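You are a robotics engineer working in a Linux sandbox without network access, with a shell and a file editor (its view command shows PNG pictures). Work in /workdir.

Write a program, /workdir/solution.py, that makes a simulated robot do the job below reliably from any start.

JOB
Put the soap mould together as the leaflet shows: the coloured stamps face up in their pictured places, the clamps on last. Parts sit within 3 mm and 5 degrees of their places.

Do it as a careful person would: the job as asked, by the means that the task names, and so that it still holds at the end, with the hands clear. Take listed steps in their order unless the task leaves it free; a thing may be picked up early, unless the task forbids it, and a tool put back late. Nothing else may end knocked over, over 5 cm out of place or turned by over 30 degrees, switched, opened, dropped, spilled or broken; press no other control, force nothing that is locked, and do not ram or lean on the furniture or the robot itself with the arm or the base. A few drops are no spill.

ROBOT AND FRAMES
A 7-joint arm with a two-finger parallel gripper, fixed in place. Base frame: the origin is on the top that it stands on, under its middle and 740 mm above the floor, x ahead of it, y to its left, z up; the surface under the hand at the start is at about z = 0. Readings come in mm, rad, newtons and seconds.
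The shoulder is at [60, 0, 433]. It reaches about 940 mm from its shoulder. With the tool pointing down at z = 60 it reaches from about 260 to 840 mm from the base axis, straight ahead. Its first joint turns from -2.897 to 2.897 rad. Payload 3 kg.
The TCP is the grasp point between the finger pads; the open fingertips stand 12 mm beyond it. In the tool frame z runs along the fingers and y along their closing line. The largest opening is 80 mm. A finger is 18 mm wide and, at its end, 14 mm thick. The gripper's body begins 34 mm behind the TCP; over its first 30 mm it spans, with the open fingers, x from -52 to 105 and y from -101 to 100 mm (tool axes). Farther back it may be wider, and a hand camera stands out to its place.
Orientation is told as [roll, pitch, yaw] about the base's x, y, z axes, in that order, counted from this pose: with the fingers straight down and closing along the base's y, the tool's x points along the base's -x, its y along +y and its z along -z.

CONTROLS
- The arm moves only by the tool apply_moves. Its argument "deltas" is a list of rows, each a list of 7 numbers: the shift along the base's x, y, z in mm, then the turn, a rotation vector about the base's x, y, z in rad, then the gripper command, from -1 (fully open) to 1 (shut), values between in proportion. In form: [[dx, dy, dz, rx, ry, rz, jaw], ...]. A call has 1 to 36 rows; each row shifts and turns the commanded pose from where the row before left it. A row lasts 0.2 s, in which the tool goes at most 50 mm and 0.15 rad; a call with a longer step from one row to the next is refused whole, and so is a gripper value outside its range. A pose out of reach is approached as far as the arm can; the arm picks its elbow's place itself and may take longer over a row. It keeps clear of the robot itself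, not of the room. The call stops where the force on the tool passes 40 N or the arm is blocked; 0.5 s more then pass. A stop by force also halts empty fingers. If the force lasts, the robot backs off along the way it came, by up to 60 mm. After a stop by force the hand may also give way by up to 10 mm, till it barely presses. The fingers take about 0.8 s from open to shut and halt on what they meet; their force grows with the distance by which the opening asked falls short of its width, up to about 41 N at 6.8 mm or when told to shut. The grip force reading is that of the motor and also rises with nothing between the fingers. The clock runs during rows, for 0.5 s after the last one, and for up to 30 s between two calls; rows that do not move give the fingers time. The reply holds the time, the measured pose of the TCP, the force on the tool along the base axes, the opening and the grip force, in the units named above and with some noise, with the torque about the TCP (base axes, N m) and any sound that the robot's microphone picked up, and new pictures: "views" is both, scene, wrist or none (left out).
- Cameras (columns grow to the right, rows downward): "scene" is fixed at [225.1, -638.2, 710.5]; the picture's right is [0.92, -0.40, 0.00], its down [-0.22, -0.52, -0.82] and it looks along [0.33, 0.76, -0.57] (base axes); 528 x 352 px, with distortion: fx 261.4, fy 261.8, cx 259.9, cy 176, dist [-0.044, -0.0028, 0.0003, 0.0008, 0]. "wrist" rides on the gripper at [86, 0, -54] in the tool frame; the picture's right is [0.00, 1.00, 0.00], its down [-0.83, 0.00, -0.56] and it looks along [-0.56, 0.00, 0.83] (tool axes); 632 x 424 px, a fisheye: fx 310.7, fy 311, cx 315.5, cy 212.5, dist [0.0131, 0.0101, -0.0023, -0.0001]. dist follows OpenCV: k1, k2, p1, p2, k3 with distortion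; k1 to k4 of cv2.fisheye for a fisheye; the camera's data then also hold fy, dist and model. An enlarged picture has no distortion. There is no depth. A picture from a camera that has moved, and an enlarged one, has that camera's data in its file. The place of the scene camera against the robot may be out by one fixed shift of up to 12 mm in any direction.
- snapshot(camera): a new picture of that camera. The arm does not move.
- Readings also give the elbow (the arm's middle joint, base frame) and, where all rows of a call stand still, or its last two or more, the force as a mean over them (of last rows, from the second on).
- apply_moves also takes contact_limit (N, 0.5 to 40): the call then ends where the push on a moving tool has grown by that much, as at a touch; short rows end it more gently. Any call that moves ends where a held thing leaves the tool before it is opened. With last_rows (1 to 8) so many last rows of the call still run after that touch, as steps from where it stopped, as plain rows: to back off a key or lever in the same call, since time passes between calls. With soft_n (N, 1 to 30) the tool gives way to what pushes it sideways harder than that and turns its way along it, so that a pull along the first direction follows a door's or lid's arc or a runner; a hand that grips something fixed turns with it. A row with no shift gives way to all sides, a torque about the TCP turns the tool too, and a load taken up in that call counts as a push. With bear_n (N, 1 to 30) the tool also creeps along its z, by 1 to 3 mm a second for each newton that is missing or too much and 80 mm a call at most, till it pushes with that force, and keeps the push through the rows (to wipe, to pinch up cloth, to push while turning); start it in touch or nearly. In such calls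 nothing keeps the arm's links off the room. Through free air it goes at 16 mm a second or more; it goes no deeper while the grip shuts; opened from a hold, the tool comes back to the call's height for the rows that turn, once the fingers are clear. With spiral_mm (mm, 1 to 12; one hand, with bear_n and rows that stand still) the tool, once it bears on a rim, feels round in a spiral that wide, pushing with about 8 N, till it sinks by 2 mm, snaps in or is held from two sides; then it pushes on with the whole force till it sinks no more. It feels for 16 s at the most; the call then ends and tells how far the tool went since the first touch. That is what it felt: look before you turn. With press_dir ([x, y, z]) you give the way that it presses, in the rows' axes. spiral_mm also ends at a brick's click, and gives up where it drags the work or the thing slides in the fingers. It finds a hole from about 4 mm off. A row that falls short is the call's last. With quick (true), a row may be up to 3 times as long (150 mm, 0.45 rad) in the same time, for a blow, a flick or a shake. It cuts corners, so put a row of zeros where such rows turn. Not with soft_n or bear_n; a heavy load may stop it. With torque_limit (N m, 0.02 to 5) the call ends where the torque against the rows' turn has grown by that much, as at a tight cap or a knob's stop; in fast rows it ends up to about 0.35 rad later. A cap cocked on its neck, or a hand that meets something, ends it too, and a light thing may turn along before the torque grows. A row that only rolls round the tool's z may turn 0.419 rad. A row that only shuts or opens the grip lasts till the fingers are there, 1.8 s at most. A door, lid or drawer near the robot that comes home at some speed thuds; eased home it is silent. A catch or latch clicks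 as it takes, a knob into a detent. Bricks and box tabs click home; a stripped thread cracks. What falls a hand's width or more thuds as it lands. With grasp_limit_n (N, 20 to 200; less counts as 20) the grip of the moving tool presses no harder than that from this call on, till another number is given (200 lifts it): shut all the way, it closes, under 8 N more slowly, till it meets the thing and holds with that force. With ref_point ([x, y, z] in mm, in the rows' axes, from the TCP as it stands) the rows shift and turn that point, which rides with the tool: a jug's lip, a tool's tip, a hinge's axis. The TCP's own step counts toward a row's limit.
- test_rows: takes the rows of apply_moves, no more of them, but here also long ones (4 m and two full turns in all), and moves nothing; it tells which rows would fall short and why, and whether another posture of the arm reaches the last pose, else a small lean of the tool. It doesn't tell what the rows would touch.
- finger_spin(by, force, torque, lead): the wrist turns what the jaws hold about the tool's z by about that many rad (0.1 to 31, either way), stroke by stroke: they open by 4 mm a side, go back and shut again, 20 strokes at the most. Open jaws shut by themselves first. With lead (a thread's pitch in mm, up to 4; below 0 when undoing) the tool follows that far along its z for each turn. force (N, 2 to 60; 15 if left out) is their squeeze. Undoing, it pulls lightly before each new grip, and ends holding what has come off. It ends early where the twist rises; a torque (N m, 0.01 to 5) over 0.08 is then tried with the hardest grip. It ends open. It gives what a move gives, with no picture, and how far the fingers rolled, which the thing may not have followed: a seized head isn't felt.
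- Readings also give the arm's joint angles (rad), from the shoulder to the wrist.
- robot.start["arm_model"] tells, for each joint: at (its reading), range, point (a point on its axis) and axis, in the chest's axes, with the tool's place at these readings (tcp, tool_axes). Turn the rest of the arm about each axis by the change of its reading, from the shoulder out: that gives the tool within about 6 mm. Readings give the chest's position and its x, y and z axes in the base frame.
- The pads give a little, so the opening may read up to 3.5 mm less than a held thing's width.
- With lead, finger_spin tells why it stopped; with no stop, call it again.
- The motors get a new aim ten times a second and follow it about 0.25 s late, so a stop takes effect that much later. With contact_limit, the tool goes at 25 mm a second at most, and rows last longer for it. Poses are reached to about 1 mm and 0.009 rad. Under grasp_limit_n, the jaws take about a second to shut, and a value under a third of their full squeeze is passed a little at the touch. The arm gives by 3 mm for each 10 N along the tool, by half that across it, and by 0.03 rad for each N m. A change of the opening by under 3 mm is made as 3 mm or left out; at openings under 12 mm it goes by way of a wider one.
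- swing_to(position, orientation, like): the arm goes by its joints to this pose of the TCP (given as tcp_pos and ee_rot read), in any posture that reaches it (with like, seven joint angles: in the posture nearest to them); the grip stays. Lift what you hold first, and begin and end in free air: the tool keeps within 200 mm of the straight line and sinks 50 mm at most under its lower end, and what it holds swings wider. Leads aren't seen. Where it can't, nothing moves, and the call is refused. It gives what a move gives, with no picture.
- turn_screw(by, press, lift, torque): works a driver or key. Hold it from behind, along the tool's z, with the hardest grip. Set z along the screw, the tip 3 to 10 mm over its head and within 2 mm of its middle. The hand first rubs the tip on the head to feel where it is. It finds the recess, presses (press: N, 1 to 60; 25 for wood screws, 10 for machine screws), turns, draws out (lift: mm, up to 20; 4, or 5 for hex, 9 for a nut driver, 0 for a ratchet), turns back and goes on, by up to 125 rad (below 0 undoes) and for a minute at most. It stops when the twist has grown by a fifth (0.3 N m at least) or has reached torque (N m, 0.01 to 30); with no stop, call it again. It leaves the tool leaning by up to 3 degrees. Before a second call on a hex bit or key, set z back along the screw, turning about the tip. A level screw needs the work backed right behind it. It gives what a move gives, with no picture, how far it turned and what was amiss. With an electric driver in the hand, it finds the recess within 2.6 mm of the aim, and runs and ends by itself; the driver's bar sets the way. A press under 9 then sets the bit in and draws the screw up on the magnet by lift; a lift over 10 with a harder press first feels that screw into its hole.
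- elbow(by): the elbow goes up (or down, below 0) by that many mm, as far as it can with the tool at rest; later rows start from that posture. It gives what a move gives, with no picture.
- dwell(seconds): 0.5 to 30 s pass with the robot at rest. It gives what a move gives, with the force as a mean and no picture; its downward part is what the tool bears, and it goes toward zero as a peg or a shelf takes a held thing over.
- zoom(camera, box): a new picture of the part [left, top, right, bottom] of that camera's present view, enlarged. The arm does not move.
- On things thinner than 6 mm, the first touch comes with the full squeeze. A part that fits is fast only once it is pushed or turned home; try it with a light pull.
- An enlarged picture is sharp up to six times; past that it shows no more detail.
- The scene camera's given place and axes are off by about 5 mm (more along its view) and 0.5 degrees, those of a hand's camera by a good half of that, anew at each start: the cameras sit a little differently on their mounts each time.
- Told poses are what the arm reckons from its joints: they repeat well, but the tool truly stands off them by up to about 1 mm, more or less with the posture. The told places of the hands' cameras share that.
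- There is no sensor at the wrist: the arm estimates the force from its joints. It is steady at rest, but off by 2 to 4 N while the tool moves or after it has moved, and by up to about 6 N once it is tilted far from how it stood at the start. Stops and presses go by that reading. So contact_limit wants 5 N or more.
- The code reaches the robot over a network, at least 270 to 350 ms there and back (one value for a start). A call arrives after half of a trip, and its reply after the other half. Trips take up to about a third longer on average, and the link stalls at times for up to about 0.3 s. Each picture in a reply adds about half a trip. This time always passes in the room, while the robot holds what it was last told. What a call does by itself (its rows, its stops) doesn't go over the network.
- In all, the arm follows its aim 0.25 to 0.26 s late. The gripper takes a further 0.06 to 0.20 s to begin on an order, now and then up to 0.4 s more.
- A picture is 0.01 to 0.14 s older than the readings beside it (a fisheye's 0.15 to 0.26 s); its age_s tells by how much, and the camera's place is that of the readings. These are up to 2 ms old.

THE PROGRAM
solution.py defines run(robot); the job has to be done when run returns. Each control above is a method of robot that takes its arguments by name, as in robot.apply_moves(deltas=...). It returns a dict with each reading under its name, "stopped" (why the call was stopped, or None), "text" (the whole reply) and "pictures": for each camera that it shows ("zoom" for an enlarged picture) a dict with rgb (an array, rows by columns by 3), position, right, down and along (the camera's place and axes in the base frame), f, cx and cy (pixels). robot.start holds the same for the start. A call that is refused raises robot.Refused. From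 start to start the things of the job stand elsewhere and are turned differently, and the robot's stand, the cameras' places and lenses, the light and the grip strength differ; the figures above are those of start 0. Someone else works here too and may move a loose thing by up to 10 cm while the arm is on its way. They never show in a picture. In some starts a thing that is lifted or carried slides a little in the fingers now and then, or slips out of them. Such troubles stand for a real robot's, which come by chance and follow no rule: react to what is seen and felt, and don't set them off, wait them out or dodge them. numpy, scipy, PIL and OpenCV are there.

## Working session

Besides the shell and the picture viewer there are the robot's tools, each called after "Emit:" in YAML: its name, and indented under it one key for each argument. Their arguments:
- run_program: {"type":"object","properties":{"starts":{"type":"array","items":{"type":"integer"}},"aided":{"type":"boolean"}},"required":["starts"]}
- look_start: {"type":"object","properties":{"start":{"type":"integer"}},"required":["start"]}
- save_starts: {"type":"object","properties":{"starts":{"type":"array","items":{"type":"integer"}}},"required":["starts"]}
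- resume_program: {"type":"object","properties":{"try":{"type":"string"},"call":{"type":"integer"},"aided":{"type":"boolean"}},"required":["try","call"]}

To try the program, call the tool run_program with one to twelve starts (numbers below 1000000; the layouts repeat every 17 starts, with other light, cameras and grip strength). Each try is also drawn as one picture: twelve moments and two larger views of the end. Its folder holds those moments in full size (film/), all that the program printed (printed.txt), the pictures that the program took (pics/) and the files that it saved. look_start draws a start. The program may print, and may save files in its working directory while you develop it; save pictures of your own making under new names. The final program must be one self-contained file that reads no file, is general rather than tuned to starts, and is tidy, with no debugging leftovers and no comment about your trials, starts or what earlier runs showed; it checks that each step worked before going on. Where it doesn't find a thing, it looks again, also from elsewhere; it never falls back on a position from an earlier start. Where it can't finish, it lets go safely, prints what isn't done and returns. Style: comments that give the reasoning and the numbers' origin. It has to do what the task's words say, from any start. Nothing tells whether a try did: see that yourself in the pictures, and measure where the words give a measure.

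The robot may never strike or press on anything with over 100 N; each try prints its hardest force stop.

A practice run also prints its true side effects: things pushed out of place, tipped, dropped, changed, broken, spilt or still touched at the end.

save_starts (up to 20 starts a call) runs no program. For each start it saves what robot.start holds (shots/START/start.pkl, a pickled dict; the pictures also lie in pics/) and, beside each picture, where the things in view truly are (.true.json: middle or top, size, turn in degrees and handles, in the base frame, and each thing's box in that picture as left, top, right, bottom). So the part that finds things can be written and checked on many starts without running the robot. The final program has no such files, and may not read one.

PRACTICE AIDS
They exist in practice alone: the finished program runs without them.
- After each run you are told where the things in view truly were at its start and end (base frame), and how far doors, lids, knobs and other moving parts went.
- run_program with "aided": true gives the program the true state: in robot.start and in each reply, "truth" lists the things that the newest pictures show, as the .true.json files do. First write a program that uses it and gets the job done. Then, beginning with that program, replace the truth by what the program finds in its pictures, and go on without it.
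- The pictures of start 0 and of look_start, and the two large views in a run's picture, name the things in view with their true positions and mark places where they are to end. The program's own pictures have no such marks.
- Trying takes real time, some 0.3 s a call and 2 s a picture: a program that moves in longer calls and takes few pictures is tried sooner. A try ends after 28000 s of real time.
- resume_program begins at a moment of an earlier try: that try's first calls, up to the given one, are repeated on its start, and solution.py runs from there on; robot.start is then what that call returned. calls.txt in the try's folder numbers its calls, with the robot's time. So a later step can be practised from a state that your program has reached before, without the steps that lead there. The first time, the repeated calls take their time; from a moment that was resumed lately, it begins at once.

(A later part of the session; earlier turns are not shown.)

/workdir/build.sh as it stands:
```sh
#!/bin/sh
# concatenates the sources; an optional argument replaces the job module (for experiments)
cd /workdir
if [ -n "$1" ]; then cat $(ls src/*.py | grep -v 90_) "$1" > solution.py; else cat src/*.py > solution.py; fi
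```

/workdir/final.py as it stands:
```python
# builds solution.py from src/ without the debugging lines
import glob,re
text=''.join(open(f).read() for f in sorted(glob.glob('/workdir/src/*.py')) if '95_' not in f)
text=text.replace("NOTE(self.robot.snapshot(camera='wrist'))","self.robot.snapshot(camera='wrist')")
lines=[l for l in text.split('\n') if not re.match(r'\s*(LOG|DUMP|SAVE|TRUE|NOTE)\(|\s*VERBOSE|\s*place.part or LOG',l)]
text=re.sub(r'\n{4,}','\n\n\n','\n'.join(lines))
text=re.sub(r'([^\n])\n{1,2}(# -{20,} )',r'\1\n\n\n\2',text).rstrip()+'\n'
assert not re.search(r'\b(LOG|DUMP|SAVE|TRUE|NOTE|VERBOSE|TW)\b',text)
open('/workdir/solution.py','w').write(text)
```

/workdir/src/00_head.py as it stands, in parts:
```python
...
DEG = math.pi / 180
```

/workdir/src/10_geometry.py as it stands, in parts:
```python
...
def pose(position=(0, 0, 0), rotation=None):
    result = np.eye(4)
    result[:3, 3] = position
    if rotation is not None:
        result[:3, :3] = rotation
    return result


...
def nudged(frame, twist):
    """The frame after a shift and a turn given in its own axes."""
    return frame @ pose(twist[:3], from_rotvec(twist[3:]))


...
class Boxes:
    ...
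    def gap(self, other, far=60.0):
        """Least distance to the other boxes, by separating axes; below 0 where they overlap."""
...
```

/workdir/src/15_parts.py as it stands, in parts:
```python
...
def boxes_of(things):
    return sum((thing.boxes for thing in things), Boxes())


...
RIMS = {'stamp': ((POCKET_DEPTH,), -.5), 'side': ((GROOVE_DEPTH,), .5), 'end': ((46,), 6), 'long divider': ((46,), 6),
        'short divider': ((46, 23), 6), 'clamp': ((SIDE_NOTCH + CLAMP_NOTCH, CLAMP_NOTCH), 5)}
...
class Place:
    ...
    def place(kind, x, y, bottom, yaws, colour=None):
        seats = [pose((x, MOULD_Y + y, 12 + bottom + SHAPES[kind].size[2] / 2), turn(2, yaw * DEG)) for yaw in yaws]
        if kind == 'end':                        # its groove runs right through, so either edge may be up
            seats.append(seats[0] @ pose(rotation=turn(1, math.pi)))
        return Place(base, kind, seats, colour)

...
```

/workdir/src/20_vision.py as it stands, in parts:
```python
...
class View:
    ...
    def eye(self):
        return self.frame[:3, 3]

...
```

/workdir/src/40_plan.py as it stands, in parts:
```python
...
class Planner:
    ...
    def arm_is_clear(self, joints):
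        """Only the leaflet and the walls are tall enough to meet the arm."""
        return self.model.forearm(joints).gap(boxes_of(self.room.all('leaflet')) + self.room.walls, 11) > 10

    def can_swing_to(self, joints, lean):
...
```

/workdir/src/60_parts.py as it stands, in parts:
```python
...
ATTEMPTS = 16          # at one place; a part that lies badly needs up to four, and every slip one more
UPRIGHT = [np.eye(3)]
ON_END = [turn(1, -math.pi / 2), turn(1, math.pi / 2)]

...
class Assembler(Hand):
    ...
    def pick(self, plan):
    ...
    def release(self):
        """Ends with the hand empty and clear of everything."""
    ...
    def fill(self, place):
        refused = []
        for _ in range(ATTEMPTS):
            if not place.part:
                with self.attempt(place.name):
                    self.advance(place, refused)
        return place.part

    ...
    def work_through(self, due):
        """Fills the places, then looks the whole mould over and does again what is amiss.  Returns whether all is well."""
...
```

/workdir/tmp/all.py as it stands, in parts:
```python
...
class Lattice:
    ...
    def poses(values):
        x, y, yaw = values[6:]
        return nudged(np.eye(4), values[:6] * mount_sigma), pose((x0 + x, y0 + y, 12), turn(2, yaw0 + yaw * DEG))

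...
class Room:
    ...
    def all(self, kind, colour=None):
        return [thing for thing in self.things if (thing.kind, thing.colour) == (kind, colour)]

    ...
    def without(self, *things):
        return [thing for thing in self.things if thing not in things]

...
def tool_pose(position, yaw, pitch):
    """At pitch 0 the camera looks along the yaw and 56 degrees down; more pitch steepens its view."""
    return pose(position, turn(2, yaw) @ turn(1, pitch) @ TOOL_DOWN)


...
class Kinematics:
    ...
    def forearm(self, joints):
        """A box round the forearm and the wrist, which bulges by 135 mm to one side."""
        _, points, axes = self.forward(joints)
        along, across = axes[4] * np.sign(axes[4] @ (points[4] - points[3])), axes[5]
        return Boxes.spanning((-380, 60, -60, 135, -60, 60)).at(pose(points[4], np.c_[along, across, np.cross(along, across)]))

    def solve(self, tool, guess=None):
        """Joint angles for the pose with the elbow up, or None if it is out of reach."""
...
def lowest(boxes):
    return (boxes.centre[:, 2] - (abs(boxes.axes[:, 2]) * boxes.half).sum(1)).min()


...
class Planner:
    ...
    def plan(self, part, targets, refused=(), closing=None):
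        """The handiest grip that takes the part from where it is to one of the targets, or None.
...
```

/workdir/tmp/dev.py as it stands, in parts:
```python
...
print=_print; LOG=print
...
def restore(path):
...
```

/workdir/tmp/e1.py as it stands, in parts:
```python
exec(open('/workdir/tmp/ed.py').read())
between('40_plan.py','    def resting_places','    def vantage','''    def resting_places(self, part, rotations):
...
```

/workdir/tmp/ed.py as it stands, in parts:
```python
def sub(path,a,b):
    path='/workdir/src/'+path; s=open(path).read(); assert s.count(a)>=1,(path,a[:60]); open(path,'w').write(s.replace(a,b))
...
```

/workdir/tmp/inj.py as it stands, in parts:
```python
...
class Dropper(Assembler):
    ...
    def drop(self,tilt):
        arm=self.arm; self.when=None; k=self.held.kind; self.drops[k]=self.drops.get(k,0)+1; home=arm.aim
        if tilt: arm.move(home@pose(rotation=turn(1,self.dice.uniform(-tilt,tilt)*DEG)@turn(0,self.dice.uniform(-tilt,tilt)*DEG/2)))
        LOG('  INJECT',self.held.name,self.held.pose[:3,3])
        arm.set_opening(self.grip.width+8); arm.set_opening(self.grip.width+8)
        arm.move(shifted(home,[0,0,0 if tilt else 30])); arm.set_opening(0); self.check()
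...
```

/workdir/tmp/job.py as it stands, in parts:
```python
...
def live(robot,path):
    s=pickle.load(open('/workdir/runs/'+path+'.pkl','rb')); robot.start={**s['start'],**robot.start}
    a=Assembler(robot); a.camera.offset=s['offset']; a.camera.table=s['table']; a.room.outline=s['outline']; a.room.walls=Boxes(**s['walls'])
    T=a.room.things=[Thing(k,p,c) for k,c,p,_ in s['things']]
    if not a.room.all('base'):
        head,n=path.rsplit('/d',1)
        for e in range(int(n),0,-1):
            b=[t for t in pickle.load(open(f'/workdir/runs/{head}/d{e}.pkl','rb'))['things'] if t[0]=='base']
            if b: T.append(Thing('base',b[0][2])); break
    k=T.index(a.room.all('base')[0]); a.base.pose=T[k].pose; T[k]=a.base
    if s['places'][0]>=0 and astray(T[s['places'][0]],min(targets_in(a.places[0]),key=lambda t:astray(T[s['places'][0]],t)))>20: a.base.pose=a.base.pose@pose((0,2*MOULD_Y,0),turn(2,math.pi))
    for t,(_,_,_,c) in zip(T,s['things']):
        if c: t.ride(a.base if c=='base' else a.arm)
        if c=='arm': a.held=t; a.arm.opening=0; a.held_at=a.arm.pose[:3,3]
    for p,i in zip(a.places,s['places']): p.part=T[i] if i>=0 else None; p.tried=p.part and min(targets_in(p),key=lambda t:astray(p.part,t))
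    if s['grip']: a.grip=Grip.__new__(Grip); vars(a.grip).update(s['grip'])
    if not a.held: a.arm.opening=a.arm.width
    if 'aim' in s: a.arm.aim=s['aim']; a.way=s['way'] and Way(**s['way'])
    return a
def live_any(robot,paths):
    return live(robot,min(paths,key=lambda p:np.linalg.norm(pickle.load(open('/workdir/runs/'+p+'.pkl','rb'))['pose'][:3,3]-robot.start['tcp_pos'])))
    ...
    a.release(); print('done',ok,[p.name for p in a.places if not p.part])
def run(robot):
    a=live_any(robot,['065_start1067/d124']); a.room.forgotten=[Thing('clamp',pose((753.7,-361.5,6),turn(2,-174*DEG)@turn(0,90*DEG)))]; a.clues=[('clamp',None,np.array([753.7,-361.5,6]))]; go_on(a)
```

Emit:
resume_program:
  try: "065_start1067"
  call: 630
  aided: true

```text
start 1067: the program ran to its end; ended at 2391 s after 187 calls; force stops 0; side effects: none; picture: runs/067_start1067/film.png
truly, at the start (base frame, mm): pink soap stamp middle [261.0, -51.0, 6.0], turned 9.0 degrees; orange soap stamp middle [358.0, -139.0, 6.0], turned -129.0 degrees; yellow soap stamp middle [495.0, -344.0, 6.0], turned 38.0 degrees; green soap stamp middle [97.0, -300.0, 6.0], turned 79.0 degrees; purple soap stamp middle [388.0, -334.0, 6.0], turned -55.0 degrees; blue soap stamp middle [113.0, -197.0, 6.0], turned 14.0 degrees; dark mould clamp middle [696.0, 100.0, 14.0], turned -65.0 degrees; dark mould clamp middle [750.0, -337.0, 14.0], turned -170.0 degrees; long divider middle [903.0, -147.0, 29.0], turned 165.0 degrees; mould side middle [890.0, -194.0, 33.0], turned 165.0 degrees; mould side middle [877.0, -240.0, 33.0], turned -15.0 degrees; short divider middle [252.0, -243.0, 29.0], turned 178.0 degrees; short divider middle [250.0, -285.0, 29.0], turned 178.0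 degrees; mould end middle [249.0, -327.0, 29.0], turned 178.0 degrees; mould end middle [208.0, -494.0, 23.0], turned -137.0 degrees; soap mould base middle [550.0, -135.0, 12.0], turned 180.0 degrees
truly, at the end (base frame, mm): pink soap stamp middle [606.0, -177.0, 26.0], turned 0.0 degrees; orange soap stamp middle [550.0, -177.0, 26.0], turned -180.0 degrees; yellow soap stamp middle [494.0, -176.0, 26.0], turned -180.0 degrees; green soap stamp middle [606.0, -101.0, 26.0], turned 180.0 degrees; purple soap stamp middle [550.0, -100.0, 26.0], turned -180.0 degrees; blue soap stamp middle [494.0, -101.0, 26.0], turned 0.0 degrees; dark mould clamp middle [659.0, -139.0, 62.0], turned 90.0 degrees; dark mould clamp middle [753.0, -361.0, 6.0], turned -174.0 degrees; long divider middle [550.0, -140.0, 47.0], turned -180.0 degrees; mould side middle [550.0, -59.0, 43.0], turned -180.0 degrees; mould side middle [551.0, -219.0, 43.0], turned 0.0 degrees; short divider middle [522.0, -139.0, 47.0], turned -90.0 degrees; short divider middle [578.0, -139.0, 47.0], turned -90.0 degrees; mould end middle [462.0, -139.0, 47.0], turned -89.0 degrees; mould end middle [638.0, -139.0, 47.0], turned 91.0 degrees; leaflet middle [553.0, -498.0, 133.0], turned -178.0 degrees
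clamp: stopped in row 12: the arm was blocked (forearm on something outside); the commanded pose is now the me
clamp: stopped in row 13: the arm was blocked (forearm on something outside); the commanded pose is now the me
clamp: stopped in row 13: the arm was blocked (forearm on something outside); the commanded pose is now the me
clamp: stopped in row 12: the arm was blocked (forearm on something outside); the commanded pose is now the me
clamp: stopped in row 13: the arm was blocked (forearm on something outside); the commanded pose is now the me
clamp: stopped in row 12: the arm was blocked (forearm on something outside); the commanded pose is now the me
clamp: stopped in row 13: the arm was blocked (forearm on something outside); the commanded pose is now the me
clamp: stopped in row 11: the arm was blocked; the commanded pose is now the measured one
clamp: stopped in row 13: the arm was blocked (forearm on something outside); the commanded pose is now the me
clamp: stopped in row 12: the arm was blocked (forearm on something outside); the commanded pose is now the me
clamp: stopped in row 13: the arm was blocked (forearm on something outside); the commanded pose is now the me
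clamp: stopped in row 13: the arm was blocked (forearm on something outside); the commanded pose is now the me
clamp: stopped in row 13: the arm was blocked (forearm on something outside); the commanded pose is now the me
clamp: stopped in row 13: the arm was blocked (forearm on something outside); the commanded pose is now the me
clamp: stopped in row 13: the arm was blocked (forearm on something outside); the commanded pose is now the me
done False ['clamp']
```

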